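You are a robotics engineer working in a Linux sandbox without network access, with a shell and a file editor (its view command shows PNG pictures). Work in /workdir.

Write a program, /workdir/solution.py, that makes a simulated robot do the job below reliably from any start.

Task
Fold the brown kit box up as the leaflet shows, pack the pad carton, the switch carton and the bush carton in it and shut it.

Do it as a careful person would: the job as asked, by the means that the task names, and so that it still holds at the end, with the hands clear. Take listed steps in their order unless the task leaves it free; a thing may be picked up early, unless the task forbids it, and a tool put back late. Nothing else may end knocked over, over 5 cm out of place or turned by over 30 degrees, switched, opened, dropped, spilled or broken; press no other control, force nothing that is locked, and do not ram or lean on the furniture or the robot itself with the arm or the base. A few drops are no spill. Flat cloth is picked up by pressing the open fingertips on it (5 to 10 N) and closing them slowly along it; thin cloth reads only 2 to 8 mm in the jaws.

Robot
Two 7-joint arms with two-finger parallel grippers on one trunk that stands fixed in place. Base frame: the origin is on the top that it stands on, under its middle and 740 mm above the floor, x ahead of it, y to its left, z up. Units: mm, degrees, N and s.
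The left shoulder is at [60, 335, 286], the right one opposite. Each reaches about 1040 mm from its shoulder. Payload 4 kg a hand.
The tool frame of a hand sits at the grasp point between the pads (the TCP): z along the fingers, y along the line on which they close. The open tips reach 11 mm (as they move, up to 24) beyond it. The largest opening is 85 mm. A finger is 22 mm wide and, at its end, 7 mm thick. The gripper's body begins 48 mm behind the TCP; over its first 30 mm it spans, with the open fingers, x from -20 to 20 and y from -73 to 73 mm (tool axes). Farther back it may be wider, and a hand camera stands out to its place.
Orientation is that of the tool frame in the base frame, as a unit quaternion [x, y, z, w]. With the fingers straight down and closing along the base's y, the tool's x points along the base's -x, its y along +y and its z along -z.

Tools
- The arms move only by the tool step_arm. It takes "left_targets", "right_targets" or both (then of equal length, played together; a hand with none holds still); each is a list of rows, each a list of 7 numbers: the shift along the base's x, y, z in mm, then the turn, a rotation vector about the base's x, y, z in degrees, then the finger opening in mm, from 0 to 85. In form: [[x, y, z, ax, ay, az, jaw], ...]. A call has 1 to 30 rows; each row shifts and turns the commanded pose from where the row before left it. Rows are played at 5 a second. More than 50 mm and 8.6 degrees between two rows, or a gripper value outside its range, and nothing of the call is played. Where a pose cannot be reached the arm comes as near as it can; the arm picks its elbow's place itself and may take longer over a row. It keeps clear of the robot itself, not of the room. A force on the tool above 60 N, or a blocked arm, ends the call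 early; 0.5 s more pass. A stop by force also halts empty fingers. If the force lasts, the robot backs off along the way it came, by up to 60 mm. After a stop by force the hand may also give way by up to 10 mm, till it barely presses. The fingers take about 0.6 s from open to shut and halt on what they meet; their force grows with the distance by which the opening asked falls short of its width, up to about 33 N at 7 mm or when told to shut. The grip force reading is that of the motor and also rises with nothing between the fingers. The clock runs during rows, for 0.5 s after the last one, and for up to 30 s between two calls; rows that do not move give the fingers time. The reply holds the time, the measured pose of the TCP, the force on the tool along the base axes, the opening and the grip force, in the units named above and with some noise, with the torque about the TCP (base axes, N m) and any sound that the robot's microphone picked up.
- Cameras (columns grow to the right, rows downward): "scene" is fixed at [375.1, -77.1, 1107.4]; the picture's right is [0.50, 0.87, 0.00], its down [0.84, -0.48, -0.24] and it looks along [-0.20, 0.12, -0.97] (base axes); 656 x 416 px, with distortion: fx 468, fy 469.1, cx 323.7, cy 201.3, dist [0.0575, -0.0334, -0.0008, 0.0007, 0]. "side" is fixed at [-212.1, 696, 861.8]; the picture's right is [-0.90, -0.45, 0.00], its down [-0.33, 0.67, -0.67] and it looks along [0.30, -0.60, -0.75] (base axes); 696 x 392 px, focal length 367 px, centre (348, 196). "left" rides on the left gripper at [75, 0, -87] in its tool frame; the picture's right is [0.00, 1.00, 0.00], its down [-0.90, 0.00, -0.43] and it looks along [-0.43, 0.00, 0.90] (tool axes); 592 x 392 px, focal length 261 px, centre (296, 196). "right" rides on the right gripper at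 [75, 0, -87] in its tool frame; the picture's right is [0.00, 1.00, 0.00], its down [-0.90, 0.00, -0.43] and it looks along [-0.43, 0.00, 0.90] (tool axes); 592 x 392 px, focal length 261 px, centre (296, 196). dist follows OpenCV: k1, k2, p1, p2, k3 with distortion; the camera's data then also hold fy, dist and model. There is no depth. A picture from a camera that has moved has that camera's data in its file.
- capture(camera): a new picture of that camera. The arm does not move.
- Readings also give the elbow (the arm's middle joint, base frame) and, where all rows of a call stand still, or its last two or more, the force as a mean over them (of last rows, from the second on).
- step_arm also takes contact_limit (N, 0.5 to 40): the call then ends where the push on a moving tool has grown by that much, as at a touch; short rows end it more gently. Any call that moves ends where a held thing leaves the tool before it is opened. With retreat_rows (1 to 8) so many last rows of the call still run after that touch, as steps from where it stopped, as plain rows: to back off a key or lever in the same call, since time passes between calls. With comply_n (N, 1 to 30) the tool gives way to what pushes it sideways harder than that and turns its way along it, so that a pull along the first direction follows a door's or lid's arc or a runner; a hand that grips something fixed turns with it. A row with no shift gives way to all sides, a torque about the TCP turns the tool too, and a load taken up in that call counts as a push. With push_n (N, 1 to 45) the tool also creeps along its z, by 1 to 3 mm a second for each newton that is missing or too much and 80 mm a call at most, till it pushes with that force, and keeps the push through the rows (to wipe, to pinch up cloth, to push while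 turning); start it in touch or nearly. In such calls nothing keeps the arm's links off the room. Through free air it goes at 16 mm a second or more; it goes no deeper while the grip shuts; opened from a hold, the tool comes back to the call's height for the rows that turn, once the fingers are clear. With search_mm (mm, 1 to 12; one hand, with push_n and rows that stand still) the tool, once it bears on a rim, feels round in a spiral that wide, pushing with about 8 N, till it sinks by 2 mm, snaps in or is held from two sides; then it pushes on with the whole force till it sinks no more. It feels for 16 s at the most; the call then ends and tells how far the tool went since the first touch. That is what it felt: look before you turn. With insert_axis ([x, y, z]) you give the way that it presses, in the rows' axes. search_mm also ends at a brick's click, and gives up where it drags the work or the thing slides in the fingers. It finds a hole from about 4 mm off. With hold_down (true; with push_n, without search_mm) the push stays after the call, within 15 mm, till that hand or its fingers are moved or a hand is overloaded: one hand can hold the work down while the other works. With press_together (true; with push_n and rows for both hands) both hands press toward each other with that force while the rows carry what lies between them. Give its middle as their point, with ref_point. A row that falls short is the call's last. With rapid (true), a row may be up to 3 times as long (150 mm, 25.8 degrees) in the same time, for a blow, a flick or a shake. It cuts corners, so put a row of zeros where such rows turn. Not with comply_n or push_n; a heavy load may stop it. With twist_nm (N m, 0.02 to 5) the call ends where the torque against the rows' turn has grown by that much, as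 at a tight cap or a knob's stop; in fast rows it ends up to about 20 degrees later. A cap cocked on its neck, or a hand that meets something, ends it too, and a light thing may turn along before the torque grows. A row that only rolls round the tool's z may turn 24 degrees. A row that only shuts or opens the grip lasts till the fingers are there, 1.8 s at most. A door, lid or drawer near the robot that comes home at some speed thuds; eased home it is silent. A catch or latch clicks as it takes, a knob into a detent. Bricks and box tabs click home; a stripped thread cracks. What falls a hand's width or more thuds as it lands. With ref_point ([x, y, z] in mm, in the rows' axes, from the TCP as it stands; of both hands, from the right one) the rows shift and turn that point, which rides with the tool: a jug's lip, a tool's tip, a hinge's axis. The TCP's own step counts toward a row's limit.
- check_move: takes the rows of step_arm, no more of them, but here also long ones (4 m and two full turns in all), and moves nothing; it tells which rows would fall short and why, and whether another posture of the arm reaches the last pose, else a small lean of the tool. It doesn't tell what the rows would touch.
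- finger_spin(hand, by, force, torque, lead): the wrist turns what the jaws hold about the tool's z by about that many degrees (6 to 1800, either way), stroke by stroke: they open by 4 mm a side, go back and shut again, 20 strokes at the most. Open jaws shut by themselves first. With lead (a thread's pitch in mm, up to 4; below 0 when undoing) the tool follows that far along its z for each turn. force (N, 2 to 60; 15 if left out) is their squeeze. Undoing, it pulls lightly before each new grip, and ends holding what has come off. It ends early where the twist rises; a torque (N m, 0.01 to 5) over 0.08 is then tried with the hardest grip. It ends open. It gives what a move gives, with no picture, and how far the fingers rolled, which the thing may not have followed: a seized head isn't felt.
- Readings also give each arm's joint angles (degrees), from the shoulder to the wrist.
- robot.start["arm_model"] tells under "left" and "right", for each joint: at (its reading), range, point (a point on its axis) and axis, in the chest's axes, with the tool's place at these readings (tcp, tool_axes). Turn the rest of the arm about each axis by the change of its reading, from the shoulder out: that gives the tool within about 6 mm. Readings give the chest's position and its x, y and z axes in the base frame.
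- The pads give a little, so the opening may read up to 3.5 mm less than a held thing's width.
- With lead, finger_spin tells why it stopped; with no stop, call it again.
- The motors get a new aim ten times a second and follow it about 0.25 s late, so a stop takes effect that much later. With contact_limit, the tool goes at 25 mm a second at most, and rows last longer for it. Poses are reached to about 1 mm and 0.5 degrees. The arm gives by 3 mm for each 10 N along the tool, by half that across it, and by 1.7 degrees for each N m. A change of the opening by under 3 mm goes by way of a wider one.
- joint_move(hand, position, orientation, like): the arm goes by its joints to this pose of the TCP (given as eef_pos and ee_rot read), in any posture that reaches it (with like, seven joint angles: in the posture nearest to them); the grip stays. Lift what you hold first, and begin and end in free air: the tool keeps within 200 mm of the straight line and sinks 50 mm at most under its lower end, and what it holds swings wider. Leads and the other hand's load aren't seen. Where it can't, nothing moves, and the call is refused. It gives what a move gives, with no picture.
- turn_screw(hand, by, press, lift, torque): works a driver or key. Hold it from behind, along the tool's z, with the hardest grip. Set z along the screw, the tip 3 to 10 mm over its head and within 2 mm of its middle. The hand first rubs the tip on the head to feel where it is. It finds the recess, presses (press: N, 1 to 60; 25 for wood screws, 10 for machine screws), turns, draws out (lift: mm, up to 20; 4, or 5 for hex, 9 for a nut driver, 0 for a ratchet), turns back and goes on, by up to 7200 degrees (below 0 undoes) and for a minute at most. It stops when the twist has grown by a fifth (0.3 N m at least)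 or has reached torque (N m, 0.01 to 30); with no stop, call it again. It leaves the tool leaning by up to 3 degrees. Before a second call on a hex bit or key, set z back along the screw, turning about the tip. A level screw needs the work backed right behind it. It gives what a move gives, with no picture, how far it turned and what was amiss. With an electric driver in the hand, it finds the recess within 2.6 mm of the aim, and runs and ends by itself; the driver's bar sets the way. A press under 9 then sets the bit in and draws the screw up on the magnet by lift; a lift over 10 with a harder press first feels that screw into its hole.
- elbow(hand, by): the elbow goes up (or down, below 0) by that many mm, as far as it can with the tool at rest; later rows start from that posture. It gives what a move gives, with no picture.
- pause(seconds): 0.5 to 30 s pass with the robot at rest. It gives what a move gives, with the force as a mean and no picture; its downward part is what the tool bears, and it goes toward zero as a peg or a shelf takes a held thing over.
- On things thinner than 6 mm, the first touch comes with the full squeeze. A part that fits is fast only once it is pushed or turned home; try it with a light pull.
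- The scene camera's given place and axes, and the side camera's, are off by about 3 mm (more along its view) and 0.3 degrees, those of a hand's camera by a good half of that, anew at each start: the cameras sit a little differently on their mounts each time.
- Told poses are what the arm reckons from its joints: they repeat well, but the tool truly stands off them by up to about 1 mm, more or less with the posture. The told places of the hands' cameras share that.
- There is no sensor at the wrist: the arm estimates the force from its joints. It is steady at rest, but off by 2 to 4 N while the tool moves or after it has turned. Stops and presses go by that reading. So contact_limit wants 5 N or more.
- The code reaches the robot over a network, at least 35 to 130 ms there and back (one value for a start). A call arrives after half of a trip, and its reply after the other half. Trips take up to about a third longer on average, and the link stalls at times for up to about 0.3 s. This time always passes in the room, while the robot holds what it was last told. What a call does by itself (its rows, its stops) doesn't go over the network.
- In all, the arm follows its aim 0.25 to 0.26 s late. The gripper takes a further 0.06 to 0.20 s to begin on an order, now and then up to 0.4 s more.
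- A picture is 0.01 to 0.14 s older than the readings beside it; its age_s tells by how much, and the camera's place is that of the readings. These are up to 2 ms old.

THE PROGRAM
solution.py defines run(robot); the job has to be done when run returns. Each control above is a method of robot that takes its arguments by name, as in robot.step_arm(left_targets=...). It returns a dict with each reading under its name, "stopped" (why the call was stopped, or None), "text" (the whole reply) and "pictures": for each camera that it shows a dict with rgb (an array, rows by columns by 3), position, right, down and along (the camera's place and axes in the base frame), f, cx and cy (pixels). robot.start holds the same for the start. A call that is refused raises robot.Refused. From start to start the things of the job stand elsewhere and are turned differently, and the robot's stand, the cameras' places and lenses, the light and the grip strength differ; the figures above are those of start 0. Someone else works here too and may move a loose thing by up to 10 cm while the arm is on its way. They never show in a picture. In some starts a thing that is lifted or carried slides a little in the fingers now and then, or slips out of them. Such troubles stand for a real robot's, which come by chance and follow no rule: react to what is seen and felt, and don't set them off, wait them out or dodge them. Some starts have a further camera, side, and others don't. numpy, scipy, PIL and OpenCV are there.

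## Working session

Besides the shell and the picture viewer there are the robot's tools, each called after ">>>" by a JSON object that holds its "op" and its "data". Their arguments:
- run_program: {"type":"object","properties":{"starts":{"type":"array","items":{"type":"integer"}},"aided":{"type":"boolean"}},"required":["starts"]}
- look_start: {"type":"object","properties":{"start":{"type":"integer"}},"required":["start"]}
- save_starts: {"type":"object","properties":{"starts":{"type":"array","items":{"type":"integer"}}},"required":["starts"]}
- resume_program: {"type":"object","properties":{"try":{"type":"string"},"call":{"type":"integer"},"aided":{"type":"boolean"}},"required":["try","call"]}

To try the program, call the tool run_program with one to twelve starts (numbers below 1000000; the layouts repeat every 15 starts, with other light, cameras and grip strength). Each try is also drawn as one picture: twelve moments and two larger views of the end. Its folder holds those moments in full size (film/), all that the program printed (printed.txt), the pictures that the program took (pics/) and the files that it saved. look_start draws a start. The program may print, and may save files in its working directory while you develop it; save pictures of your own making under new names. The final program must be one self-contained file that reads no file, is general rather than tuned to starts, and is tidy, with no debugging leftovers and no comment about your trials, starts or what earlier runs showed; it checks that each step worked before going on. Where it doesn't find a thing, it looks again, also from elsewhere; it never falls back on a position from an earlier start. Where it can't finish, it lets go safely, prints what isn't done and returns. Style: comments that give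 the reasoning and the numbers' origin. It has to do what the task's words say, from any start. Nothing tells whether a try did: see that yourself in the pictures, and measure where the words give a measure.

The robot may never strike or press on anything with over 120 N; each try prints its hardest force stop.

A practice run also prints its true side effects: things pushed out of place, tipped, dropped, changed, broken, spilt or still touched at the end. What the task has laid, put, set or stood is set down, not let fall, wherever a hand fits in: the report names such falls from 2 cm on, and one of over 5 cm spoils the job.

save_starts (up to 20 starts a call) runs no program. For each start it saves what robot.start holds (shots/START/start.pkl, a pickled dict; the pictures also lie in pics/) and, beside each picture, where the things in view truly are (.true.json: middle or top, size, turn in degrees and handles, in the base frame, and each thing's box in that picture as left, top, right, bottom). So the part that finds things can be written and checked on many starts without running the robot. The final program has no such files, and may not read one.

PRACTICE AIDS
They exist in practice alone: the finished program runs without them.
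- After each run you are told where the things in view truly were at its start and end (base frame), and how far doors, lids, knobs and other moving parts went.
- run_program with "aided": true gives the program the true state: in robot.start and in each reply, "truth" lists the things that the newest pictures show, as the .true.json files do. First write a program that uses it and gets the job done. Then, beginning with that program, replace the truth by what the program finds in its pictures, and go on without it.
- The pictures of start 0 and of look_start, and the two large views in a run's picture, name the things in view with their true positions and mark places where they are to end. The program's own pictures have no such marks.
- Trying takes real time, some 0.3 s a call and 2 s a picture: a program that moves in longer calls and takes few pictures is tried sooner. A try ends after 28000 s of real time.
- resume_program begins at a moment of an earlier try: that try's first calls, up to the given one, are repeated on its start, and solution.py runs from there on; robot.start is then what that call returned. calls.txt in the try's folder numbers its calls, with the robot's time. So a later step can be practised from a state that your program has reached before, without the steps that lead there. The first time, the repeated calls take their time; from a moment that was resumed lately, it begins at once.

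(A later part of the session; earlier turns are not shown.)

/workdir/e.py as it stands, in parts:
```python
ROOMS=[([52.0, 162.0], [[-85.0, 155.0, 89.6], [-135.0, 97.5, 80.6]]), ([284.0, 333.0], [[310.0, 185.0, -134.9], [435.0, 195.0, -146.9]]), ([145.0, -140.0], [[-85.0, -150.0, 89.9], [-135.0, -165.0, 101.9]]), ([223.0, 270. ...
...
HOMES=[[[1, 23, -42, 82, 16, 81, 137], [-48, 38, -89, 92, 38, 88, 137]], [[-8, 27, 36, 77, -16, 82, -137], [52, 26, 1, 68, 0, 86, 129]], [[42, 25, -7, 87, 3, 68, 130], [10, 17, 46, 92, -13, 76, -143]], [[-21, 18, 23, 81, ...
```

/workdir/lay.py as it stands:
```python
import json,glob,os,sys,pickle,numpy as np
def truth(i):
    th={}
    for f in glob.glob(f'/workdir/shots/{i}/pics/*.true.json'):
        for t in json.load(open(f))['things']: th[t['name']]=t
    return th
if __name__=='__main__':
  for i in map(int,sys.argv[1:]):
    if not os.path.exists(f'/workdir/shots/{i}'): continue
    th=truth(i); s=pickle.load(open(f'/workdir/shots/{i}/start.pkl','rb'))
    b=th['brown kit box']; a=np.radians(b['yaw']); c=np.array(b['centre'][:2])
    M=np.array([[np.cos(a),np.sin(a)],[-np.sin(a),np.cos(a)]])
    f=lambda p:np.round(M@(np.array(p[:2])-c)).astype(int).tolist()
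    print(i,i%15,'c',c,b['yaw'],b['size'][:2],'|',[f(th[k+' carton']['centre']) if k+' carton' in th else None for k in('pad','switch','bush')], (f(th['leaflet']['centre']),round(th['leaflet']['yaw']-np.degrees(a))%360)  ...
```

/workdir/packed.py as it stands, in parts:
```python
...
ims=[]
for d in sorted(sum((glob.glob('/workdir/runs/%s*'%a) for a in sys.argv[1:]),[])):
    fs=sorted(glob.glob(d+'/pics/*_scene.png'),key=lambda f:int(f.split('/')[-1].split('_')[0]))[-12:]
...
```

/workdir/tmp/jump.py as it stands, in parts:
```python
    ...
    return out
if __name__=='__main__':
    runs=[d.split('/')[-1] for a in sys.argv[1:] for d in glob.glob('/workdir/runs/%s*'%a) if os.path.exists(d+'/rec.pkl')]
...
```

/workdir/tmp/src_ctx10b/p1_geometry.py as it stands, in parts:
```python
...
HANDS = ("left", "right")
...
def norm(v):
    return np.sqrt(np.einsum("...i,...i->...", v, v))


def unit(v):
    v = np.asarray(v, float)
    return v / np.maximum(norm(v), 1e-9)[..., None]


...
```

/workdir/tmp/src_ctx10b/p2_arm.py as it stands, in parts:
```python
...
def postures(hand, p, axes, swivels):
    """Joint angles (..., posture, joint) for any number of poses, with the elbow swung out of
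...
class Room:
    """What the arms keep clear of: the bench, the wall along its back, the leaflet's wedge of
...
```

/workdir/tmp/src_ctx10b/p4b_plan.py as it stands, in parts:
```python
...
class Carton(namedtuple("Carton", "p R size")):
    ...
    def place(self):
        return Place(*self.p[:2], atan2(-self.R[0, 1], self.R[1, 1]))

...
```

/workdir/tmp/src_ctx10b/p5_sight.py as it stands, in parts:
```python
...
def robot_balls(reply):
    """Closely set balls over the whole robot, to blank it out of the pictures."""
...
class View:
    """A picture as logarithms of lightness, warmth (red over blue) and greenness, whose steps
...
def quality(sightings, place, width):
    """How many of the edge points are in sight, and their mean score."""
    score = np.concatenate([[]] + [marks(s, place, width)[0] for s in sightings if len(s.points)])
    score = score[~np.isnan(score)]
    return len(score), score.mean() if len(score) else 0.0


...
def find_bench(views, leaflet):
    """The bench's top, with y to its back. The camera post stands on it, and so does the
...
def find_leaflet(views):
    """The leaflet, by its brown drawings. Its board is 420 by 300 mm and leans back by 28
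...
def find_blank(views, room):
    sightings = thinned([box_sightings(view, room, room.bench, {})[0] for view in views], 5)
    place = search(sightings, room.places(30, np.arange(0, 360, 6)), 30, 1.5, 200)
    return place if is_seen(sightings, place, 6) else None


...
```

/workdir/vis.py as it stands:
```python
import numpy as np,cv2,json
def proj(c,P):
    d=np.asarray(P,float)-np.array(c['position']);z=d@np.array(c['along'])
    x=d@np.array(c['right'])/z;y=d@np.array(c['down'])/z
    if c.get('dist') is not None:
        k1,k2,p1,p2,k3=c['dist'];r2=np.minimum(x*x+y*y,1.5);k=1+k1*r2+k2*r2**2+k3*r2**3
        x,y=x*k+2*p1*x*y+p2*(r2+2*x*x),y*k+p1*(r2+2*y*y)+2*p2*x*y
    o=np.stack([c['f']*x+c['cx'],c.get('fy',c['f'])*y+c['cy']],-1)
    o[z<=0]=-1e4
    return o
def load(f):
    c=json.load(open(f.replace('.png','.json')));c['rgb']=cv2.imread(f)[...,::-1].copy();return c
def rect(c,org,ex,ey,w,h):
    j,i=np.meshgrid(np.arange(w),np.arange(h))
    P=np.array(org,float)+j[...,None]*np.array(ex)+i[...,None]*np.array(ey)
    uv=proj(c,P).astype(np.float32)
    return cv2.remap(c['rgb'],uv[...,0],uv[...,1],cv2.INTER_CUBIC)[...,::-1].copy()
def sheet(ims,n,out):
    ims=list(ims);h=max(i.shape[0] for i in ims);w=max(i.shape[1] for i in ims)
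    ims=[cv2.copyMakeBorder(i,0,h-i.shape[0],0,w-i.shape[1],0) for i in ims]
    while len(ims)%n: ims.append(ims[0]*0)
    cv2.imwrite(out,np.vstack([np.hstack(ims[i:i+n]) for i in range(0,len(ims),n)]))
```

```bash
cd /workdir; ls runs/060_start150/pics/*.png | xargs -n1 basename | tr '\n' ' '; sed -n '1246,1470p' solution.py; sed -n '/    def survey/,/^class Hands/p' solution.py | head -70; cat sh
```

```text
000_left.png 000_right.png 000_scene.png 000_side.png 002_scene.png 003_right.png 004_left.png 005_side.png 009_scene.png 010_right.png 011_left.png 012_side.png 016_scene.png 017_right.png 018_left.png 019_side.png 023_scene.png 024_right.png 025_left.png 026_side.png 030_scene.png 031_right.png 032_left.png 033_side.png 037_scene.png 038_right.png 039_left.png 040_side.png 044_scene.png 045_right.png 046_left.png 047_side.png # ---------------------------------------------------------------- seeing

def robot_balls(reply):
    """Closely set balls over the whole robot, to blank it out of the pictures."""
    rods = [(a, b, r, r) for a, b, r in STAND]
    links = [(0, 4), (4, 8), (8, 13), (13, 10), (10, 9), (14, 14), (15, 15), (16, 17),
             (18, 20), (20, 22), (22, 9), (20, 9), (19, 21), (21, 23), (23, 9), (21, 9)]
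    for hand in HANDS:
        balls = arm_balls(hand, reply[hand + "_joint angles"], np.clip(reply[hand + "_width"], 0, 85))
        rods += [(balls[i], balls[j], RADII[i] + 2, RADII[j] + 2) for i, j in links]
        rods += [(tip, tip + 7 * unit(balls[9] - balls[10]), 14, 14) for tip in balls[TIPS]]
    return np.vstack([np.linspace([*a, ra], [*b, rb], int(2 * norm(np.subtract(b, a)) / ra) + 2)
                      for a, b, ra, rb in rods])


class View:
    """A picture as logarithms of lightness, warmth (red over blue) and greenness, whose steps
    across an edge depend neither on the light nor on the camera's colour cast. What the robot
    hides is blank (NaN)."""

    def __init__(self, camera, picture, robot):
        self.camera, self.position = camera, np.array(picture["position"], float)
        self.axes = np.array([picture[key] for key in ("right", "down", "along")], float)
        self.given, self.cast = (self.position, self.axes), np.zeros(3, np.float32)
        self.focal = picture["f"], picture.get("fy") or picture["f"]
        self.centre = picture["cx"], picture["cy"]
        self.dist = picture.get("dist")
        rgb = cv2.GaussianBlur(np.asarray(picture["rgb"], np.float32), (0, 0), 0.6)
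        r, g, b = np.log(rgb + 8).transpose(2, 0, 1)
        self.colours = np.dstack([(r + 2 * g + b) / 4, r - b, 2 * g - r - b])
        height, width = r.shape
        rows, columns = np.mgrid[1:height:4, 1:width:4]
        rays = unit(np.dstack([(columns - self.centre[0]) / self.focal[0],
                               (rows - self.centre[1]) / self.focal[1], np.ones(rows.shape)]) @ self.axes)
        middles = robot[:, :3] - self.position
        grazing = norm(middles) ** 2 - robot[:, 3] ** 2
        hidden = (rays @ middles[grazing > 0].T > np.sqrt(grazing[grazing > 0])).any(-1)
        self.colours[cv2.resize(hidden.astype(np.float32), (width, height)) > 0.3] = np.nan

    def correct(self, error, cast):
        """Allow for the camera's shift (mm) and turn (degrees) on its mount, in its own axes."""
        position, axes = self.given
        self.position, self.axes, self.cast = position + error[:3] @ axes, about(error[3:], -1) @ axes, cast
        return self

    def pixels(self, points):
        x, y, z = np.moveaxis(((points - self.position) @ self.axes.T).astype(np.float32), -1, 0)
        depth = np.maximum(z, 1e-3)
        x, y = x / depth, y / depth
        if self.dist is not None:
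            k1, k2, p1, p2, k3 = map(float, self.dist)
            x, y = np.clip(x, -3, 3), np.clip(y, -3, 3)
            r2 = np.minimum(x * x + y * y, 1.8)  # the series holds inside the picture only
            k = 1 + r2 * (k1 + r2 * (k2 + r2 * k3)) + 2 * p1 * y + 2 * p2 * x
            x, y = x * k + p2 * r2, y * k + p1 * r2
        return np.stack([self.focal[0] * x + self.centre[0], self.focal[1] * y + self.centre[1]], -1)

    def past(self, outlines, point):
        """A copy in which those of some flat outlines are blank that stand before a point."""
        view = copy.copy(self)
        hidden = np.zeros(self.colours.shape[:2], np.uint8)
        for outline in outlines:
            sides = np.subtract([self.position, point], outline[0]) @ np.cross(*np.diff(outline[:3], axis=0))
            if sides.prod() < 0 and ((outline - self.position) @ self.axes[2]).min() > 10:
                cv2.fillPoly(hidden, [self.pixels(outline).round().astype(np.int32)], 1)
        view.colours = np.where(cv2.dilate(hidden, None, iterations=2)[..., None], np.float32("nan"), self.colours)
        return view

    def read(self, points):
        """The colours at an array (rows, columns) of points."""
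        return cv2.remap(self.colours, self.pixels(points).astype(np.float32), None, cv2.INTER_LINEAR,
                         borderValue=(np.nan,) * 3) - self.cast


# Things are found by their edges. A Sighting holds points of a thing's edges (in its own frame)
# that a view should show, the directions that lead across them out of the thing, and a test that
# scores the colours inside against those outside from 0 to 1.
Sighting = namedtuple("Sighting", "view points across test")
LIGHT, WARM, GREEN = (np.s_[..., k] for k in range(3))


# The colours as read from pictures (warmth, greenness): bench 0.05, 0.05; card 0.4, 0.1; the
# room's floor 0.35, 0.1; pad carton -0.1, 0.8; bush carton 1.1, 0.8, and 0.6 for both where it is
# overexposed; the cartons' stripe -0.7.
def warmer(inner, outer):
    return ramp(inner[WARM] - outer[WARM], 0.03, 0.33) * ramp(inner[GREEN], 0.45, 0.3)


def greyer(inner, outer):
    redder = (outer[WARM] - outer[GREEN]) - (inner[WARM] - inner[GREEN])
    return ramp(redder + (inner - outer)[LIGHT] / 6, 0.03, 0.2) * ramp(np.abs(inner[WARM] - 0.05), 0.3, 0.15)


def unlike(inner, outer):
    return ramp(norm(inner - outer), 0.04, 0.3)


def cut_edge(inner, outer):
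    return unlike(inner, outer) * ramp(inner[WARM], 0.12, 0.3)


def overhang(inner, outer):
    """Beyond the bench lies the room's floor, which has nearly the card's colour."""
    return np.maximum(warmer(inner, outer), cut_edge(inner, outer))


def marks(sighting, places, width):
    """Each edge point's score (NaN if unseen) with the thing at each of some places. The colours
    are read so many mm to either side, or 1.3 pixels if that is more."""
    view, points, across, test = sighting
    places = np.atleast_2d(places)
    turn, shift = np.swapaxes(rz(places[:, 2]), 1, 2), (places * [1, 1, 0])[:, None]
    points, across = points @ turn + shift, across @ turn
    across *= np.maximum(width, 1.3 * norm(points - view.position) / view.focal[0])[..., None]
    return test(view.read(points - across), view.read(points + across))


def total(sightings, places, width):
    return sum(np.concatenate([np.nansum(marks(sighting, part, width) - 0.15, 1)
                               for part in np.array_split(places, len(places) // 4000 + 1)])
               for sighting in sightings if len(sighting.points)) + np.zeros(len(places))


def settle(sightings, place, first, last, lever):
    """Climb to the best place nearby, in steps that halve from first to last (mm)."""
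    around = np.array(list(itertools.product((0, -1, 1), repeat=3))) * [1, 1, np.degrees(1 / lever)]
    place, step = np.array(place, float), first
    while step >= last:
        for _ in range(6):
            k = np.argmax(total(sightings, place + step * around, 1.5 * step))
            place += step * around[k]
            if k == 0:
                break
        step /= 2
    return Place(place[0], place[1], wrap(place[2]))


def search(sightings, places, step, last, lever):
    """The best of the few best in a grid of places, once each has been settled."""
    score, found = total(sightings, places, 0.7 * step), []
    for _ in range(5):
        best = places[np.argmax(score)]
        found.append(settle(sightings, best, step / 2, last, lever))
        score[(norm((places - best)[:, :2]) < 2.5 * step) & (np.abs(wrap(places - best)[:, 2]) < 20)] = -1e9
    return found[np.argmax(total(sightings, np.array(found), 1.5 * last))]


def quality(sightings, place, width):
    """How many of the edge points are in sight, and their mean score."""
    score = np.concatenate([[]] + [marks(s, place, width)[0] for s in sightings if len(s.points)])
    score = score[~np.isnan(score)]
    return len(score), score.mean() if len(score) else 0.0


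def is_seen(sightings, place, width=3, chance=0.25):
    """Things score 0.5 to 0.9 where they are; few points may score well above chance by luck."""
    count, mean = quality(sightings, place, width)
    return count >= 16 and mean > chance + 1.4 / np.sqrt(count)


def rim(corners, step):
    """Points round a level, anticlockwise outline, with the outward direction at each."""
    corners = np.asarray(corners, float)
    found = [(a + (b - a) * (k + 0.5) / n, np.cross(unit(b - a), Z))
             for a, b in zip(corners, np.roll(corners, -1, 0))
             for n in [int(norm(b - a) / step + 0.5)] for k in range(n)]
    return tuple(np.array(column) for column in zip(*found))


def within_reach(step, yaws):
    places = grid(np.arange(-900, 901, step), np.arange(-900, 901, step), yaws)
    return places[norm(places[:, :2]) < 900]


def find_bench(views, leaflet):
    """The bench's top, with y to its back. The camera post stands on it, and so does the
    leaflet, which faces the front."""
    places = within_reach(40, leaflet.yaw + np.arange(-42, 43, 3))
    for spot in (np.zeros(3), leaflet.to_base(100 * Y)):
        local = np.einsum("nji,nj->ni", rz(places[:, 2]), spot - places * [1, 1, 0])
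        places = places[(2 * np.abs(local[:, :2]) < BENCH).all(1)]
    sightings = [Sighting(view, *rim(oblong(*BENCH), 40), greyer) for view in views]
    place = search(sightings, places, 40, 4, 500)
    return place if is_seen(sightings, place, 15) else None


def find_leaflet(views):
    """The leaflet, by its brown drawings. Its board is 420 by 300 mm and leans back by 28
    degrees; its frame lies under the middle of its lower edge, with y to the back."""
    drawings = [(x, y, 42, 29) for x in (-152, -50, 50, 150) for y in (141, 227)]
    drawings += [(-150, 50, 42, 32), (-24, 50, 52, 36), (129, 47, 42, 38)]
    board = rx(62).T
    ring = np.array([rz(a) @ X for a in range(0, 360, 60)])
    points = np.vstack([[x, y, 0] + ring * [a, b, 0] for x, y, a, b in drawings]) @ board
    sightings = [Sighting(view, points, np.tile(ring @ board, (len(drawings), 1)), warmer) for view in views]
    place = search(sightings, within_reach(30, np.arange(0, 360, 9)), 30, 7, 150)
    return place if is_seen(sightings, place, 15) else None


def _free(name, points):
    """Which points of a panel's rim lie on a cut edge rather than on a crease."""
    creased = [name] + [other for other, panel in PANELS.items() if panel.parent == name]
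    return np.all([np.abs((points - PANELS[other].pivot) @ PANELS[other].out) > 2 for other in creased], 0)


RIMS = {name: (points, out, _free(name, points)) for name, panel in PANELS.items()
        for points, out in [rim(panel.outline, 5)]}


def card_depth(eye, rays, posed):
    """How far each ray goes till it meets the card."""
    depth = np.full(len(rays), np.inf)
    for name, (turn, shift) in posed.items():
        start, way, outline = (eye - shift) @ turn, rays @ turn, PANELS[name].outline
        t = (CARD / 2 - start[2]) / (way[:, 2] + 1e-12)
        out = unit(np.cross(np.roll(outline, -1, 0) - outline, Z))
        inside = ((start + t[:, None] * way) @ out.T < (outline * out).sum(1) + 1).all(1)
        depth = np.where(inside & (t > 0), np.minimum(depth, t), depth)
    return depth


def box_sightings(view, room, place, angles, names=PANELS):
    """What a view should show of some panels: their outline against the bench and beyond it,
    and their cut edges in front of other card."""
    eye, posed = place.from_base(view.position), frames(angles)
    def survey(self):
        """Find the room, the flat blank and the cartons."""
        views = self.views()
        for rise in (130, 50, -110):
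            views += self.look_round(rise)
            leaflet = find_leaflet(views)
            bench = leaflet and find_bench(views, leaflet)
            blank = bench and find_blank(views, Room(bench, leaflet))
            if blank:
                break
        else:
            raise Trouble("the leaflet, the bench or the flat box can't be found")
        self.room = Room(bench, leaflet)
        self.box = self.cameras.fit([s for view in views for s in box_sightings(view, self.room, blank, {})], blank)
        bare = self.room.places(25, [0]) * [1, 1, 0]
        self.cameras.balance(views, bare[np.min([self.room.inside(bare), self.room.gaps(bare), to_balls(
            bare, self.box.to_base(card_dots({})), 0)], 0) > 30])
        for name in CARTONS:
            self.find_carton(name, self.box.to_base(0 * Z), [self.cameras.correct(view) for view in views])

    def spot_box(self, doubtful=()):
        """Take the box's place from the present views. False if they don't show it."""
        def sightings(place, angles, names):
            return [s for view in self.views() for s in box_sightings(view, self.room, place, angles, names)]

        def likeness(angles):
            whole = sightings(self.box, angles, PANELS)
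            return total(whole, np.array([track(whole, self.box, 18, 150)]), 6)[0]

        if self.angles.get("floor") and not self.holding:  # it may have rocked back by itself
            self.angles = rocked(self.angles, likeness(self.angles) + 15 > likeness(rocked(self.angles, False)))
        firm = self.angles, firm_panels(self.angles, doubtful)
        place = track(sightings(self.box, *firm), self.box, 18, 150)
        if not is_seen(sightings(place, *firm), place):
            return False
        self.set_box(self.cameras.fit(sightings(place, *firm), place))
        return True

    def set_box(self, place):
        """The cartons in the box go along with it."""
        for name in filter(self.in_box, self.cartons):
            self.cartons[name] = place.pose(self.box.local(self.cartons[name]))
        self.box = place

    def in_box(self, name):
        return (np.abs(self.box.from_base(self.cartons[name].p)[:2]) < (96, 85)).all()

    def is_packed(self, name):
        """Whether a carton has been laid in its lane, clear of where the lid and its flap come."""
        carton = self.box.local(self.cartons[name])
        in_lane = (np.abs(carton.dots - (SLOTS[name], 6, 0)) < (carton.size[1] / 2 + 8, 72, 46)).all()
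        return in_lane and name not in self.dropped

    def see_box(self):
        if not any(self.spot_box() for _ in self.looks(*[self.box.to_base(0 * Z)] * 3)):
            raise Trouble("the box can't be seen")

    def gauge(self, name, expected, states, earlier=()):
        """Read a crease's angle: which of some states do the views show? Where they show little,
        the expected angle is the likeliest."""
        self.angles[name] = expected
        self.spot_box([other for other in states[0] if states[0][other] != states[-1][other]])
        scores = crease_scores([*earlier, *self.views()], self.room, self.box, self.angles, states)
        surprise = ramp(np.abs([state[name] - expected for state in states]), 2, 14)
        self.angles.update(states[np.argmax(scores - 3 * surprise)])
        return self.angles[name]

    def inspect(self, name, expected, least, states):
        """Make sure that a crease has kept some angle; two more looks come before a no."""
        earlier, middle = [], Crease(name, self.angles).point(0, 20)
#!/usr/bin/env python3
import sys,glob
from vis import *
# usage: sh pattern slice cols scale [run-from-end]
d=sorted(glob.glob('/workdir/runs/*'))[-int(sys.argv[5]) if len(sys.argv)>5 else -1]
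fs=[f for f in sorted(glob.glob(d+'/pics/*'+sys.argv[1]+'*.png')) if '000_' not in f]
fs=[fs[i] for i in eval('np.r_[np.arange(len(fs))['+sys.argv[2]+']]')];k=float(sys.argv[4]);ims=[]
for f in fs:
    im=cv2.resize(cv2.imread(f),None,fx=k,fy=k,interpolation=cv2.INTER_CUBIC if k>1 else cv2.INTER_AREA);cv2.putText(im,f.split('/')[-1][:-4],(3,14),0,.5,(255,0,255),1);ims.append(im)
sheet(ims,int(sys.argv[3]),'/workdir/tmp/a.jpg')
```

```bash
cd /workdir && cat > tmp/sheet150.py <<'E'
import glob,cv2,sys
from vis import *
ims=[]
for f in sorted(glob.glob('runs/060_start150/pics/*.png'))[4:20]:
    im=cv2.resize(cv2.imread(f),(400,255),interpolation=cv2.INTER_AREA);cv2.putText(im,f.split('/')[-1][:-4],(3,14),0,.5,(255,0,255),1);ims.append(im)
sheet(ims,4,'/workdir/tmp/a.jpg')
E
PYTHONPATH=. ./py tmp/sheet150.py; sed -n '/^def box_sightings/,/^def firm_panels/p' solution.py | head -60; sed -n '/    def look_round/,/    def survey/p' solution.py; sed -n '/^class Cameras/,/^CARTONS/p' solution.py | head -60; cat tmp/rooms.json | head -c 400; cat pv.py; cat runs/060_start150/pics/009_scene.json
```

```text
def box_sightings(view, room, place, angles, names=PANELS):
    """What a view should show of some panels: their outline against the bench and beyond it,
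    and their cut edges in front of other card."""
    eye, posed = place.from_base(view.position), frames(angles)
    points, out, face, free = (np.concatenate(column) for column in zip(*(
        (points @ turn.T + shift, out @ turn.T, 0 * out + turn[:, 2], free)
        for (points, out, free), (turn, shift) in ((RIMS[name], posed[name]) for name in names))))
    rays = unit(points - eye)
    across = unit(np.cross(np.cross(face, out), rays))
    across *= np.sign((across * out).sum(1))[:, None]
    seen = card_depth(eye, rays, posed) > norm(points - eye) - 6
    points = points + CARD / 2 * np.sign((across * face).sum(1))[:, None] * face
    bare = np.isinf(card_depth(eye, unit(points + 4 * across - eye), posed))
    x, y, _ = (points - rays * (points[:, 2:] - CARD) / np.minimum(rays[:, 2:], -1e-3)).T
    free = free & ~bare & ~((np.abs(np.abs(x) - 53) < 22) & (np.abs(y + 80) < 6))  # a slot would mislead
    off = room.inside(place.to_base(np.c_[x, y, 0 * x])) < 0
    return [Sighting(view, points[seen & part], across[seen & part], test)
            for part, test in ((bare & ~off, warmer), (bare & off, overhang), (free, cut_edge))]


def thinned(sightings, every):
    return [s._replace(points=s.points[::every], across=s.across[::every]) for s in sightings]


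def find_blank(views, room):
    sightings = thinned([box_sightings(view, room, room.bench, {})[0] for view in views], 5)
    place = search(sightings, room.places(30, np.arange(0, 360, 6)), 30, 1.5, 200)
    return place if is_seen(sightings, place, 6) else None


def family(name):
    return [name] + [kin for child, panel in PANELS.items() if panel.parent == name for kin in family(child)]


def firm_panels(angles, doubtful=()):
    def look_round(self, rise):
        """Pictures with the hands raised and rolled, which is safe before the room is known."""
        views, ways = [], {hand: np.sign(self.joints(hand)[6]) * MIRROR[hand][1] for hand in HANDS}
        for up in (rise, 0):
            for hand in HANDS:
                raised = shifted(self.told[hand], up * Z)
                self.play(hand, [raised, raised._replace(R=rz(90 * ways[hand]) @ raised.R)], mm=40, degrees=8)
            views += [view for view in self.views() if view.camera in HANDS or not up]
        return views

    def looks(self, *points):
        """Views from where the cameras are, and then of each point from a side not yet taken."""
        yield self.views()
        taken = [view.position for view in self.views() if view.camera in HANDS]
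        dots = self.box.to_base(card_dots(self.angles))
        for point in points:
            poses = [Pose(point - axes @ [30, 0, 250], axes, 85.0) for tilt in (20, 0, 40)
                     for azimuth in range(0, 360, 30) for axes in [rz(azimuth) @ ry(tilt) @ facing(-Z, X)]]
            poses = [pose for pose in poses if hand_gap(pose, dots) > 70
                     and (unit(taken - point) @ unit(pose.p + pose.R @ HAND_BALLS[6, :3] - point)).max() < cos(33)]
            try:
                hand, _ = self.alone([[pose] for pose in poses])
            except (Unreachable, Blocked):
                continue
            taken += [view.position for view in self.views() if view.camera == hand]
            yield self.views()

    def survey(self):
class Cameras:
    """How the cameras truly sit, and their colour casts. Their errors are learnt, as in a Kalman
    filter, from the way in which they disagree about the box; that brings 3 to 10 mm down to 1."""

    def __init__(self, cameras):
        self.part = {camera: np.arange(3, 9) + 6 * k for k, camera in enumerate(cameras)}
        moving = np.array([camera in HANDS for camera in cameras])
        given = np.repeat([3.0, 0.3], 3)  # from the robot's description; 60 % of it on a hand
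        self.spread = np.diag(np.r_[0, 0, 0, np.kron(np.where(moving, 0.6, 1.2), given)] ** 2)
        # The box may have been nudged since the last look, and an arm's error varies with its posture.
        self.drift = np.diag(np.r_[6, 6, 2, np.kron(np.where(moving, 0.08, 0.01), given)] ** 2)
        self.state = np.zeros(len(self.drift))
        self.casts = {camera: np.zeros(3, np.float32) for camera in cameras}

    def correct(self, view):
        return view.correct(self.state[self.part[view.camera]], self.casts[view.camera])

    def balance(self, views, bare):
        """Learn the casts from some points of bare bench."""
        for camera, cast in self.casts.items():
            colours = np.vstack([view.read(bare[None])[0] + view.cast for view in views if view.camera == camera])
            if np.isfinite(colours[LIGHT]).sum() > 30:
                cast[1:] = np.nanmedian(colours, 0)[1:] - 0.05

    def fit(self, sightings, place):
        """The box's exact place, given a rough one."""
        self.state[:3] = place
        before, trust = self.state.copy(), np.linalg.inv(self.spread + self.drift)
        for pixels in (8, 6, 4, 3, 3):
            normal, pull = trust.copy(), trust @ (before - self.state)
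            for sighting in sightings:
                view = self.correct(sighting.view)
                if sighting.test is not cut_edge and len(sighting.points):
                    offset, sigma, slopes = edge_equations(sighting, Place(*self.state[:3]), pixels)
                    weighted = slopes.T / (sigma ** 2 + (5 * offset / pixels) ** 2)  # strays count less
                    part = np.r_[:3, self.part[view.camera]]
                    normal[np.ix_(part, part)] += weighted @ slopes
                    pull[part] += weighted @ offset
            self.state += np.linalg.solve(normal, pull)
        self.spread = np.linalg.inv(normal)
        return Place(*self.state[:3])


# The cartons' sizes, and how well a colour matches each. All have a blue stripe at one end.
Looks = namedtuple("Looks", "size colour")
CARTONS = {
{"0": [[-85.0, 155.0, 89.59436692696238], [-135.0, 97.5, 80.59436692696238]], "1": [[310.0, 185.0, -134.86478897565416], [435.0, 195.0, -146.86478897565416]], "2": [[-85.0, -150.0, 89.86478897565411], [-135.0, -165.0, 101.86478897565411]], "3": [[235.0, 115.0, -135.0], [307.5, 135.0, -135.0]], "5": [[305.0, 185.0, -135.30253574643905], [330.0, 157.5, -131.72957795130822]], "6": [[305.0, 180.0, -13import glob,sys,time,pickle,json,os
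for f in sorted(glob.glob('/workdir/src/p*.py')): exec(compile(open(f).read(),f,'exec'))
from lay import truth
from vis import sheet,rect
STARTS=sorted(int(x) for x in os.listdir('/workdir/shots'))
def start(i,cams=None):
    s=pickle.load(open(f'/workdir/shots/{i}/start.pkl','rb')); b=robot_balls(s); V={}
    for k,p in s['pictures'].items():
        p['rgb']=np.clip(p['rgb']*float(os.environ.get('GAIN',1)),0,255).astype(np.uint8)
        if cams is None or k in cams: V[k]=View(k,p,b); V[k].pic=p
    return s,V
def canvas(v):
    im=v.pic['rgb'][...,::-1].copy(); m=np.isnan(v.colours[...,0]); im[m]=im[m]*.6+[80,0,0]; return im
def dots(im,v,P,c=(0,0,255),r=1):
    for x,y in v.pixels(np.asarray(P,float)).reshape(-1,2):
        if abs(x)<2e3 and abs(y)<2e3: cv2.circle(im,(int(x*16),int(y*16)),int(r*16),c,-1,cv2.LINE_AA,4)
{"position": [274.6, -202.1, 1050.0], "right": [0.9695, 0.2453, 0.0], "down": [0.2358, -0.9319, -0.2756], "along": [-0.0676, 0.2672, -0.9613], "f": 488.5, "cx": 323.7, "cy": 201.3, "fy": 489.7, "dist": [0.0575, -0.0334, -0.0008, 0.0007, 0], "model": "radial", "age_s": 0.073}Traceback (most recent call last):
  File "/workdir/tmp/sheet150.py", line 1, in <module>
    import glob,cv2,sys
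ModuleNotFoundError: No module named 'cv2'
```

View /workdir/tmp/a.jpg

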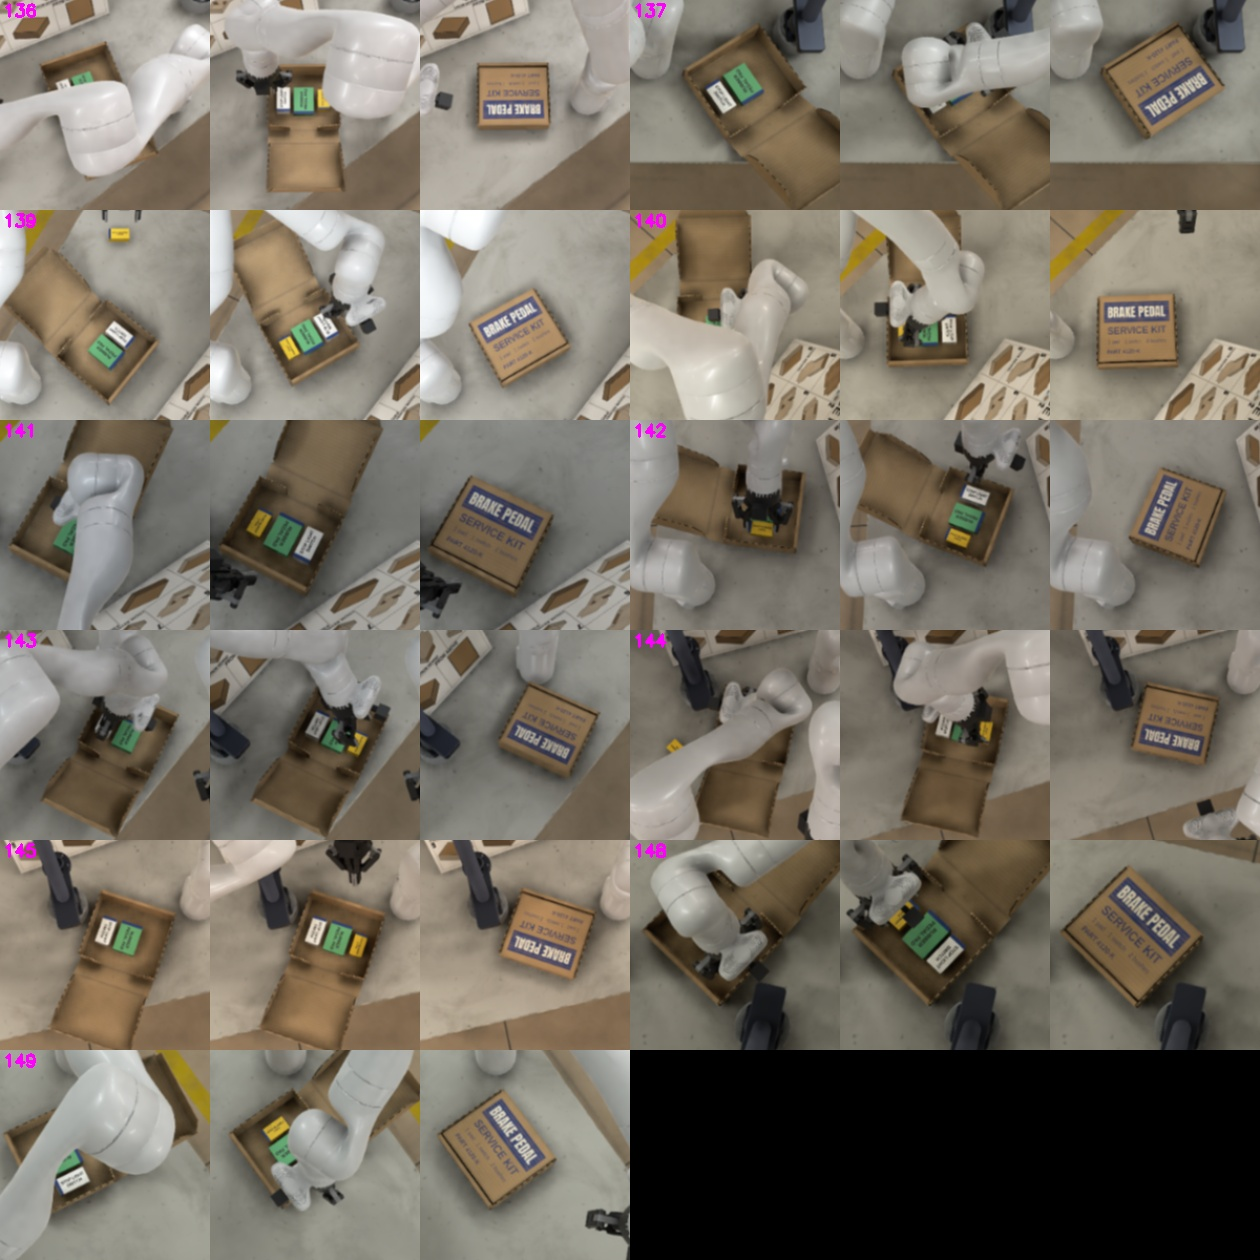

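```bash
cd /workdir && cat py; sed -i '1i import sys; sys.path.insert(0,"/workdir")' tmp/sheet150.py && ./py tmp/sheet150.py; cat e.py; sed -n 1,200p prim.py | grep -n "class \|def " 
```

```text
#!/bin/bash
cd /workdir; OMP_NUM_THREADS=1 PYTHONPATH=$PYTHONPATH:/workdir exec python3 "$@"
ROOMS=[([52.0, 162.0], [[-85.0, 155.0, 89.6], [-135.0, 97.5, 80.6]]), ([284.0, 333.0], [[310.0, 185.0, -134.9], [435.0, 195.0, -146.9]]), ([145.0, -140.0], [[-85.0, -150.0, 89.9], [-135.0, -165.0, 101.9]]), ([223.0, 270.0], [[235.0, 115.0, -135.0], [307.5, 135.0, -135.0]]), ([264.0, 379.0], [[300.0, 185.0, -135.1], [427.5, 202.5, -147.3]]), ([260.0, 400.0], [[305.0, 185.0, -135.3], [330.0, 157.5, -131.7]]), ([269.0, 377.0], [[305.0, 180.0, -135.3], [330.0, 142.5, -147.3]]), ([300.0, 343.0], [[305.0, 190.0, -135.0], [427.5, 187.5, -126.0]]), ([190.0, 145.0], [[-35.0, 185.0, 90.0], [-75.0, 105.0, 90.0]]), ([203.0, 127.0], [[-30.0, 210.0, 89.4], [-90.0, 165.0, 90.0]]), ([55.0, 159.0], [[-80.0, 200.0, 90.0], [-150.0, 105.0, 99.0]]), ([314.0, 388.0], [[310.0, 180.0, -134.7], [435.0, 165.0, -132.1]]), ([102.0, 167.0], [[-30.0, 195.0, 90.1], [-112.5, 270.0, 96.1]]), ([206.0, 135.0], [[-35.0, 195.0, 89.3], [-127.5, 120.0, 101.9]]), ([259.0, 337.0], [[310.0, 190.0, -135.1], [360.0, 120.0, -150.1]])]
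LAYOUT=0
def run(robot): harness(robot,W)
HOMES=[[[1, 23, -42, 82, 16, 81, 137], [-48, 38, -89, 92, 38, 88, 137]], [[-8, 27, 36, 77, -16, 82, -137], [52, 26, 1, 68, 0, 86, 129]], [[42, 25, -7, 87, 3, 68, 130], [10, 17, 46, 92, -13, 76, -143]], [[-21, 18, 23, 81, -7, 82, -137], [48, 22, 0, 73, 0, 86, 132]], [[2, 19, 39, 89, -12, 77, -142], [52, 26, 0, 72, 0, 82, 129]], [[18, 11, 48, 96, -8, 77, -150], [48, 22, 2, 73, -1, 85, 133]], [[-27, 22, 19, 81, -7, 78, -134], [54, 27, 3, 68, -1, 85, 129]], [[-37, 22, 6, 82, -2, 76, -136], [47, 25, 0, 89, 0, 66, 133]], [[-9, 19, -42, 97, 14, 69, 143], [-17, 16, -50, 88, 12, 81, 146]], [[-7, 19, -41, 93, 13, 73, 144], [-11, 18, -45, 90, 13, 78, 144]], [[30, 15, 53, 91, -12, 80, -156], [8, 23, -33, 83, 12, 78, 139]], [[-11, 12, 29, 88, -6, 82, -140], [52, 27, 0, 68, 0, 86, 128]], [[-8, 23, -28, 90, 12, 70, 157], [7, 24, -32, 90, 14, 70, 138]], [[-2, 24, -41, 94, 17, 68, 137], [-26, 30, -61, 87, 26, 79, 144]], [[-24, 26, 18, 85, -8, 71, -138], [46, 28, -6, 82, 3, 70, 127]]]
6:def log(*a,**k): print(*a,file=LOG,**k); LOG.flush()
9:class Spy:
10:    def __init__(s,robot): s.r=robot; s.start=robot.start; s.Refused=robot.Refused; s.th={}; s.fresh=set(); s.n=0; s.shot={}; s.take(robot.start); s.start=dict(robot.start); s.fix()
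11:    def fix(s):
17:    def take(s,r):
23:    def __getattr__(s,name):
24:        def call(**k):
37:class W(Packer):
39:    def record(s,kind,args):
43:    def true(s,n):
45:    def survey(s):
49:        def views():
53:    def resumed(s):
68:    def box_error(s):
72:    def carton_error(s,n):
75:    def spot_box(s,doubtful=()):
81:    def gauge(s,name,e,states,earlier=()):
83:    def see_carton(s,n):
89:    def looks(s,*p):
94:    def true_angles(s): return {k:v['now'] for k,v in s.robot.th.items() if 'now' in v and k in PANELS}
95:    def changes(s):
99:    def note(s,tag,*a):
122:def harness(robot,cls):
```

View /workdir/tmp/a.jpg

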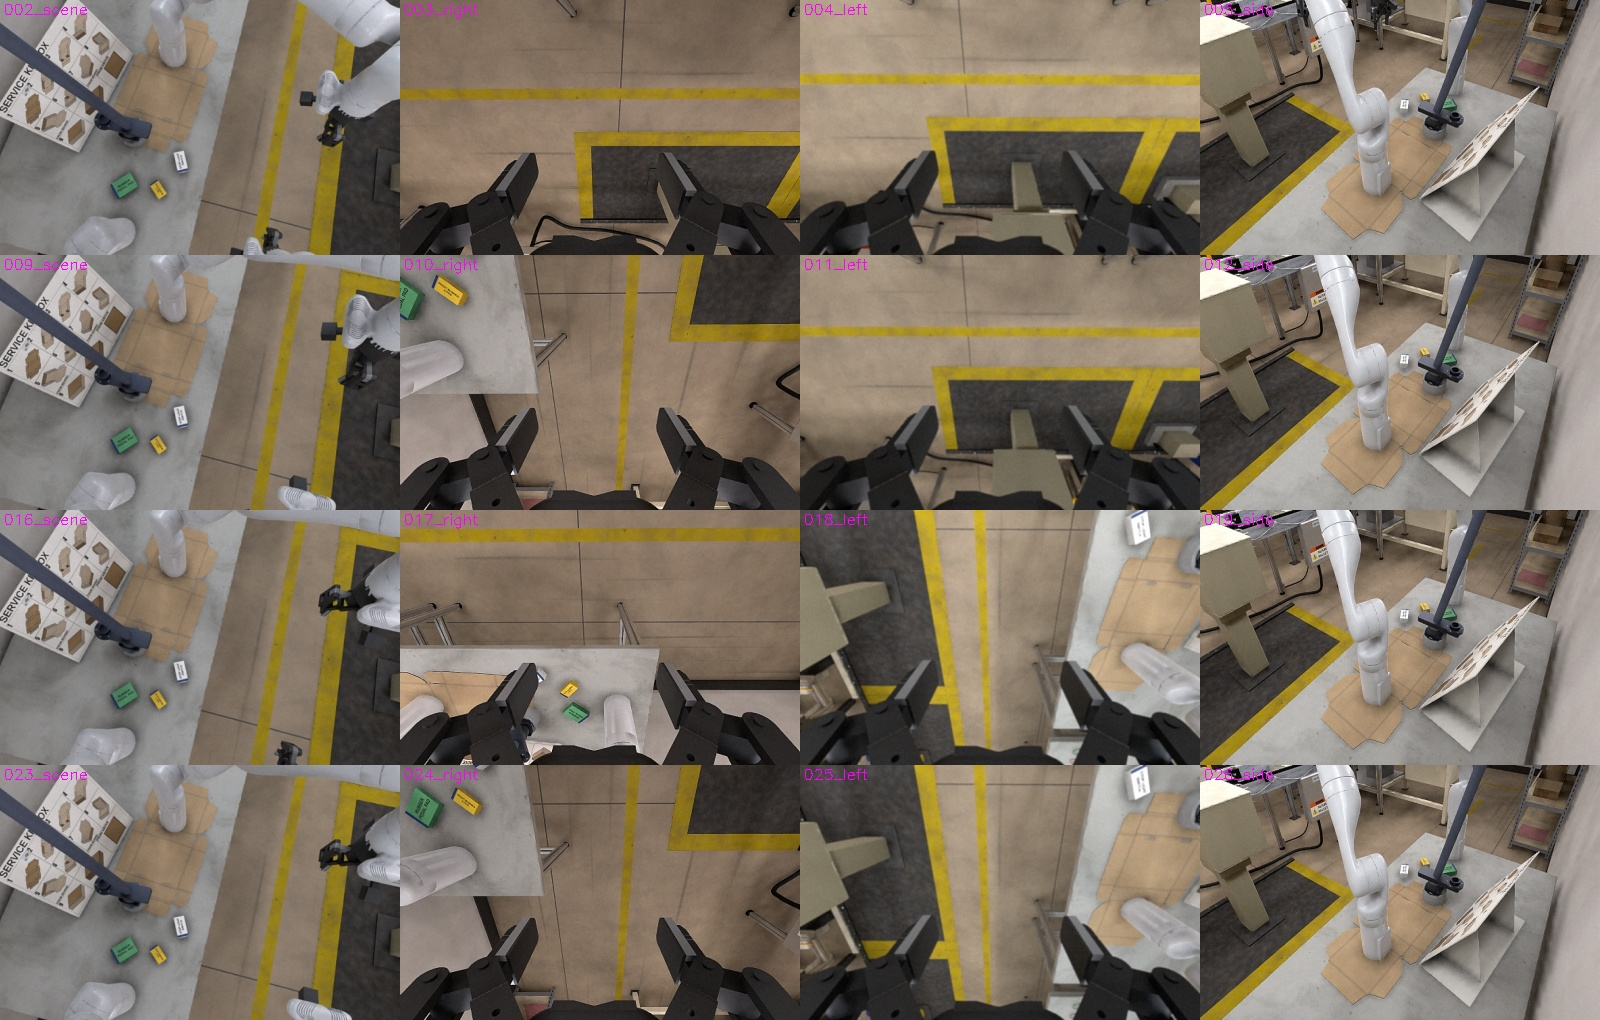

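>>> {"op": "save_starts", "data": {"starts": [150]}}

```text
shots/150: start.pkl, pics/000_scene.true.json, pics/000_right.true.json, pics/000_left.true.json, pics/000_side.true.json
```

```bash
cd /workdir && cmp solution.py tmp/final_059.py && echo same; sed -n '/    def views/,/    def things/p' solution.py | head -30; sed -n 37,67p prim.py; sed -n 122,150p prim.py; ls runs | grep -c . ; ls runs | tail -70 | tr '\n' ' '
```

```text
same
    def views(self):
        """What the cameras show; the pictures serve till the robot next moves."""
        if self.pictured is not self.reply:
            robot, self.pictured = robot_balls(self.reply), self.reply
            self.pictures = [View(camera, self.robot.capture(camera=camera)["pictures"][camera], robot)
                             for camera in self.cameras.part]
        return [self.cameras.correct(view) for view in self.pictures]

    def look_round(self, rise):
        """Pictures with the hands raised and rolled, which is safe before the room is known."""
        views, ways = [], {hand: np.sign(self.joints(hand)[6]) * MIRROR[hand][1] for hand in HANDS}
        for up in (rise, 0):
            for hand in HANDS:
                raised = shifted(self.told[hand], up * Z)
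                self.play(hand, [raised, raised._replace(R=rz(90 * ways[hand]) @ raised.R)], mm=40, degrees=8)
            views += [view for view in self.views() if view.camera in HANDS or not up]
        return views

    def looks(self, *points):
        """Views from where the cameras are, and then of each point from a side not yet taken."""
        yield self.views()
        taken = [view.position for view in self.views() if view.camera in HANDS]
        dots = self.box.to_base(card_dots(self.angles))
        for point in points:
            poses = [Pose(point - axes @ [30, 0, 250], axes, 85.0) for tilt in (20, 0, 40)
                     for azimuth in range(0, 360, 30) for axes in [rz(azimuth) @ ry(tilt) @ facing(-Z, X)]]
            poses = [pose for pose in poses if hand_gap(pose, dots) > 70
                     and (unit(taken - point) @ unit(pose.p + pose.R @ HAND_BALLS[6, :3] - point)).max() < cos(33)]
            try:
                hand, _ = self.alone([[pose] for pose in poses])
class W(Packer):
    last={}
    def record(s,kind,args):
        s.views(); r=s.robot
        REC.append(dict(kind=kind,args=args,n=r.n,reply={k:v for k,v in s.reply.items() if k not in('pictures','text','truth')},pics=r.shot,box=s.box and tuple(s.box),angles=dict(s.angles),
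            cartons={k:tuple(c) for k,c in s.cartons.items()},cal=(s.cameras.part,s.cameras.state.copy(),{k:v.copy() for k,v in s.cameras.casts.items()}),th=dict(r.th),fresh=set(r.fresh)))
    def true(s,n):
        t=s.robot.th.get(n); return Place(*t['centre'][:2],t['yaw']) if n in s.robot.fresh else None
    def survey(s):
        s.record('start',())
        if s.reply['time_s']>8: return s.resumed()
        v=s.views
        def views():
            s.views=v; s.pictured is s.reply or s.record('round',()); s.views=views; return v()
        s.views=views; super().survey(); s.views=v
        log('bench',ints(s.room.bench),*s.cameras.part,end=''); s.box_error(); [s.carton_error(n) for n in s.cartons]
    def resumed(s):
        s.room=Room(*map(Place._make,ROOMS[LAYOUT][1]))
        for h in HANDS: s.withdraw(h)
        s.home=dict(zip(HANDS,np.array(HOMES[LAYOUT],float)))
        V=s.views(); th=s.robot.th; at=lambda n:Place(*th[n]['centre'][:2],th[n]['yaw']); s.box=at('brown kit box'); s.angles=a={k:v for k,v in s.true_angles().items() if abs(v)>4}
        if th['brown kit box']['tilt']>20: a.update({'floor':th['brown kit box']['tilt'],'back wall':0})
        if max(a.get(k,0) for k in FRONT+LID)>80: a.update({k:90 for k in FRONT+('left front ear','right front ear','left side','right side') if k not in a})
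        if max(a.get(k,0) for k in LID)>30: a.update({k:88 for k in ('left back ear','right back ear') if k not in a})
        if a.get('back wall',0)>20 and SKIP!=6: a.update({k:v for k,v in {'left wing':95,'right wing':95,'flap':62}.items() if k not in a})
        for n in CARTONS:
            s.cartons[n]=s.lying(n,at(n+' carton') if n+' carton' in th else Place(*s.box.to_base([SLOTS[n],3,0])[:2],s.box.yaw+90))
        bare=s.room.places(25,[0])*[1,1,0]; s.cameras.balance(V,bare[np.min([s.room.inside(bare),s.room.gaps(bare),to_balls(bare,s.box.to_base(card_dots({})),0)],0)>30])
        [s.find_fallen(n,s.cartons[n].p) for n in CARTONS if th.get(n+' carton',{}).get('tilt',0)>10]
        done=lambda t:s.in_box(t.name) if t.name in SLOTS else a.get(t.name,0)>t.result[t.name]-9
        s.stages=s.stages[SKIP:] if SKIP else [g for g in([t for t in g if not done(t)] for g in s.stages) if g]
def harness(robot,cls):
    d=cls(Spy(robot))
    try: d.survey(); d.work(); d.go_home(); log('\nDONE t%.0f'%d.reply['time_s'])
    except Exception as e: log('\nFAILED',traceback.format_exc()[-700:] if not isinstance(e,Trouble) else e)
    finally: pickle.dump(REC,open('rec.pkl','wb'))
133
041_start75 042_start49 043_start49 044_start49 045_start40 046_start46 046_start47 046_start50 046_start52 046_start90 047_start40 048_start40 049_start46 050_start46 051_start46 052_start46 053_start105 053_start53 053_start54 053_start61 053_start62 053_start63 054_start120 054_start64 054_start65 054_start67 054_start69 054_start70 054_start71 054_start72 054_start73 054_start74 054_start77 055_start70 055_start71 055_start77 058_start122 058_start123 058_start124 058_start125 058_start126 058_start127 058_start128 058_start130 058_start131 058_start132 058_start135 059_start136 059_start137 059_start139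 059_start140 059_start141 059_start142 059_start143 059_start144 059_start145 059_start148 059_start149 060_start146 060_start147 060_start150 060_start152 060_start153 060_start159 060_start160 060_start161 060_start162 060_start163 060_start165 060_start168 
```

```bash
cd /workdir && cat > tmp/sv.py <<'E'
# replay of the survey from the saved pictures of any run
from pv import *
exec(''.join(l for l in open('e.py') if l.startswith(('ROOMS','HOMES'))))
CAM=np.array([[0,1,0],[-.9,0,-.43],[-.43,0,.9]]); CAM=unit(CAM)
def load(d,side=True):
    n=int(d.split('start')[-1]); groups=[]
    for f in sorted(glob.glob(d+'/pics/0[0-4]*.png')):
        k,c=os.path.basename(f)[:-4].split('_')
        if k=='000': continue
        if c=='scene': groups.append({})
        if len(groups)>3: break
        j=f[:-3]+'json'; p=json.load(open(j if os.path.exists(j) else d+'/pics/000_%s.json'%c)); p['rgb']=cv2.imread(f)[...,::-1]
        if side or c!='side': groups[-1][c]=p
    V=[]
    for i,g in enumerate(groups[:3]):
        r={}
        for h,home in zip(HANDS,HOMES[n%15]):
            R=np.array([g[h][k] for k in('right','down','along')]).T@CAM; u,_,v=np.linalg.svd(R); R=u@v
            q=postures(h,np.array(g[h]['position'])-R@[75,0,-87],R,np.arange(-90,90,2))
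            r[h+'_joint angles']=q[norm((q-home)[:,:6]).argmin()]; r[h+'_width']=85
        b=robot_balls(r)
        for c,p in g.items():
            if i!=1 or c in HANDS: V.append(View(c,p,b)); V[-1].pic=p
    return n,V
if __name__=='__main__':
    import pv
    real=pv.is_seen
    for d in sorted(sum((glob.glob('runs/%s*'%a) for a in sys.argv[1:]),[])):
        n,V=load(d,not os.environ.get('NOSIDE')); box,(bench,leaf)=ROOMS[n%15]; T=iter([leaf,bench,box]); out=[]
        def spy(s,place,w=3,chance=.25):
            c,m=quality(s,place,w); t=next(T); ok=real(s,place,w,chance)
            out.append('%3.0fmm n%-4d %.2f%s'%(norm(np.subtract(place[:2],t[:2])),c,m,'' if ok else ' NO'))
            if os.environ.get('V'): print(place,[(x.view.camera,)+tuple(np.round(quality([x],place,w),2).tolist()) for x in s])
            return True
        pv.is_seen=spy; t0=time.time()
        l=find_leaflet(V); b=find_bench(V,l); find_blank(V,Room(b,l))
        print('%4d L%-2d %s'%(n,n%15,'side' if any(v.camera=='side' for v in V) else '    '),' | '.join(out),'%.0fs'%(time.time()-t0),flush=True)
E
V=1 ./py tmp/sv.py 060_start150 060_start165
```

```text
Place(x=np.float64(-150.0), y=np.float64(90.0), yaw=np.float64(81.0)) [('scene', 51.0, 0.56), ('right', 0.0, 0.0), ('left', 0.0, 0.0), ('side', 66.0, 0.07), ('right', 0.0, 0.0), ('left', 0.0, 0.0), ('scene', 51.0, 0.56), ('right', 0.0, 0.0), ('left', 0.0, 0.0), ('side', 66.0, 0.07)]
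Place(x=np.float64(-90.0), y=np.float64(150.0), yaw=np.float64(90.0)) [('scene', 37.0, 0.75), ('right', 0.0, 0.0), ('left', 0.0, 0.0), ('side', 55.0, 0.64), ('right', 17.0, 0.91), ('left', 0.0, 0.0), ('scene', 36.0, 0.75), ('right', 21.0, 0.69), ('left', 11.0, 0.63), ('side', 55.0, 0.64)]
Place(x=np.float64(39.375), y=np.float64(161.25), yaw=np.float64(-4.38855620119466)) [('scene', 51.0, 0.88), ('right', 0.0, 0.0), ('left', 0.0, 0.0), ('side', 50.0, 0.23), ('right', 0.0, 0.0), ('left', 0.0, 0.0), ('scene', 49.0, 0.88), ('right', 12.0, 0.08), ('left', 28.0, 0.14), ('side', 50.0, 0.23)]
 150 L0  side  17mm n234  0.28 NO |   7mm n232  0.70 |  13mm n240  0.48 24s
Place(x=np.float64(-135.0), y=np.float64(90.0), yaw=np.float64(80.59436692696238)) [('scene', 39.0, 0.54), ('right', 0.0, 0.0), ('left', 0.0, 0.0), ('side', 66.0, 0.45), ('right', 0.0, 0.0), ('left', 11.0, 0.87), ('scene', 39.0, 0.54), ('right', 0.0, 0.0), ('left', 6.0, 0.99), ('side', 66.0, 0.45)]
Place(x=np.float64(-85.0), y=np.float64(150.0), yaw=np.float64(90.16732472209321)) [('scene', 42.0, 0.68), ('right', 13.0, 1.0), ('left', 21.0, 1.0), ('side', 54.0, 0.52), ('right', 16.0, 0.94), ('left', 20.0, 0.95), ('scene', 40.0, 0.66), ('right', 28.0, 0.89), ('left', 42.0, 1.0), ('side', 54.0, 0.52)]
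Place(x=np.float64(49.999424323602284), y=np.float64(163.51924902787331), yaw=np.float64(-4.221231479101334)) [('scene', 26.0, 0.94), ('right', 0.0, 0.0), ('left', 0.0, 0.0), ('side', 52.0, 0.63), ('right', 0.0, 0.0), ('left', 43.0, 0.79), ('scene', 27.0, 0.93), ('right', 17.0, 0.31), ('left', 46.0, 0.82), ('side', 52.0, 0.63)]
 165 L0  side   8mm n227  0.52 |   5mm n330  0.75 |   3mm n263  0.73 19s
```

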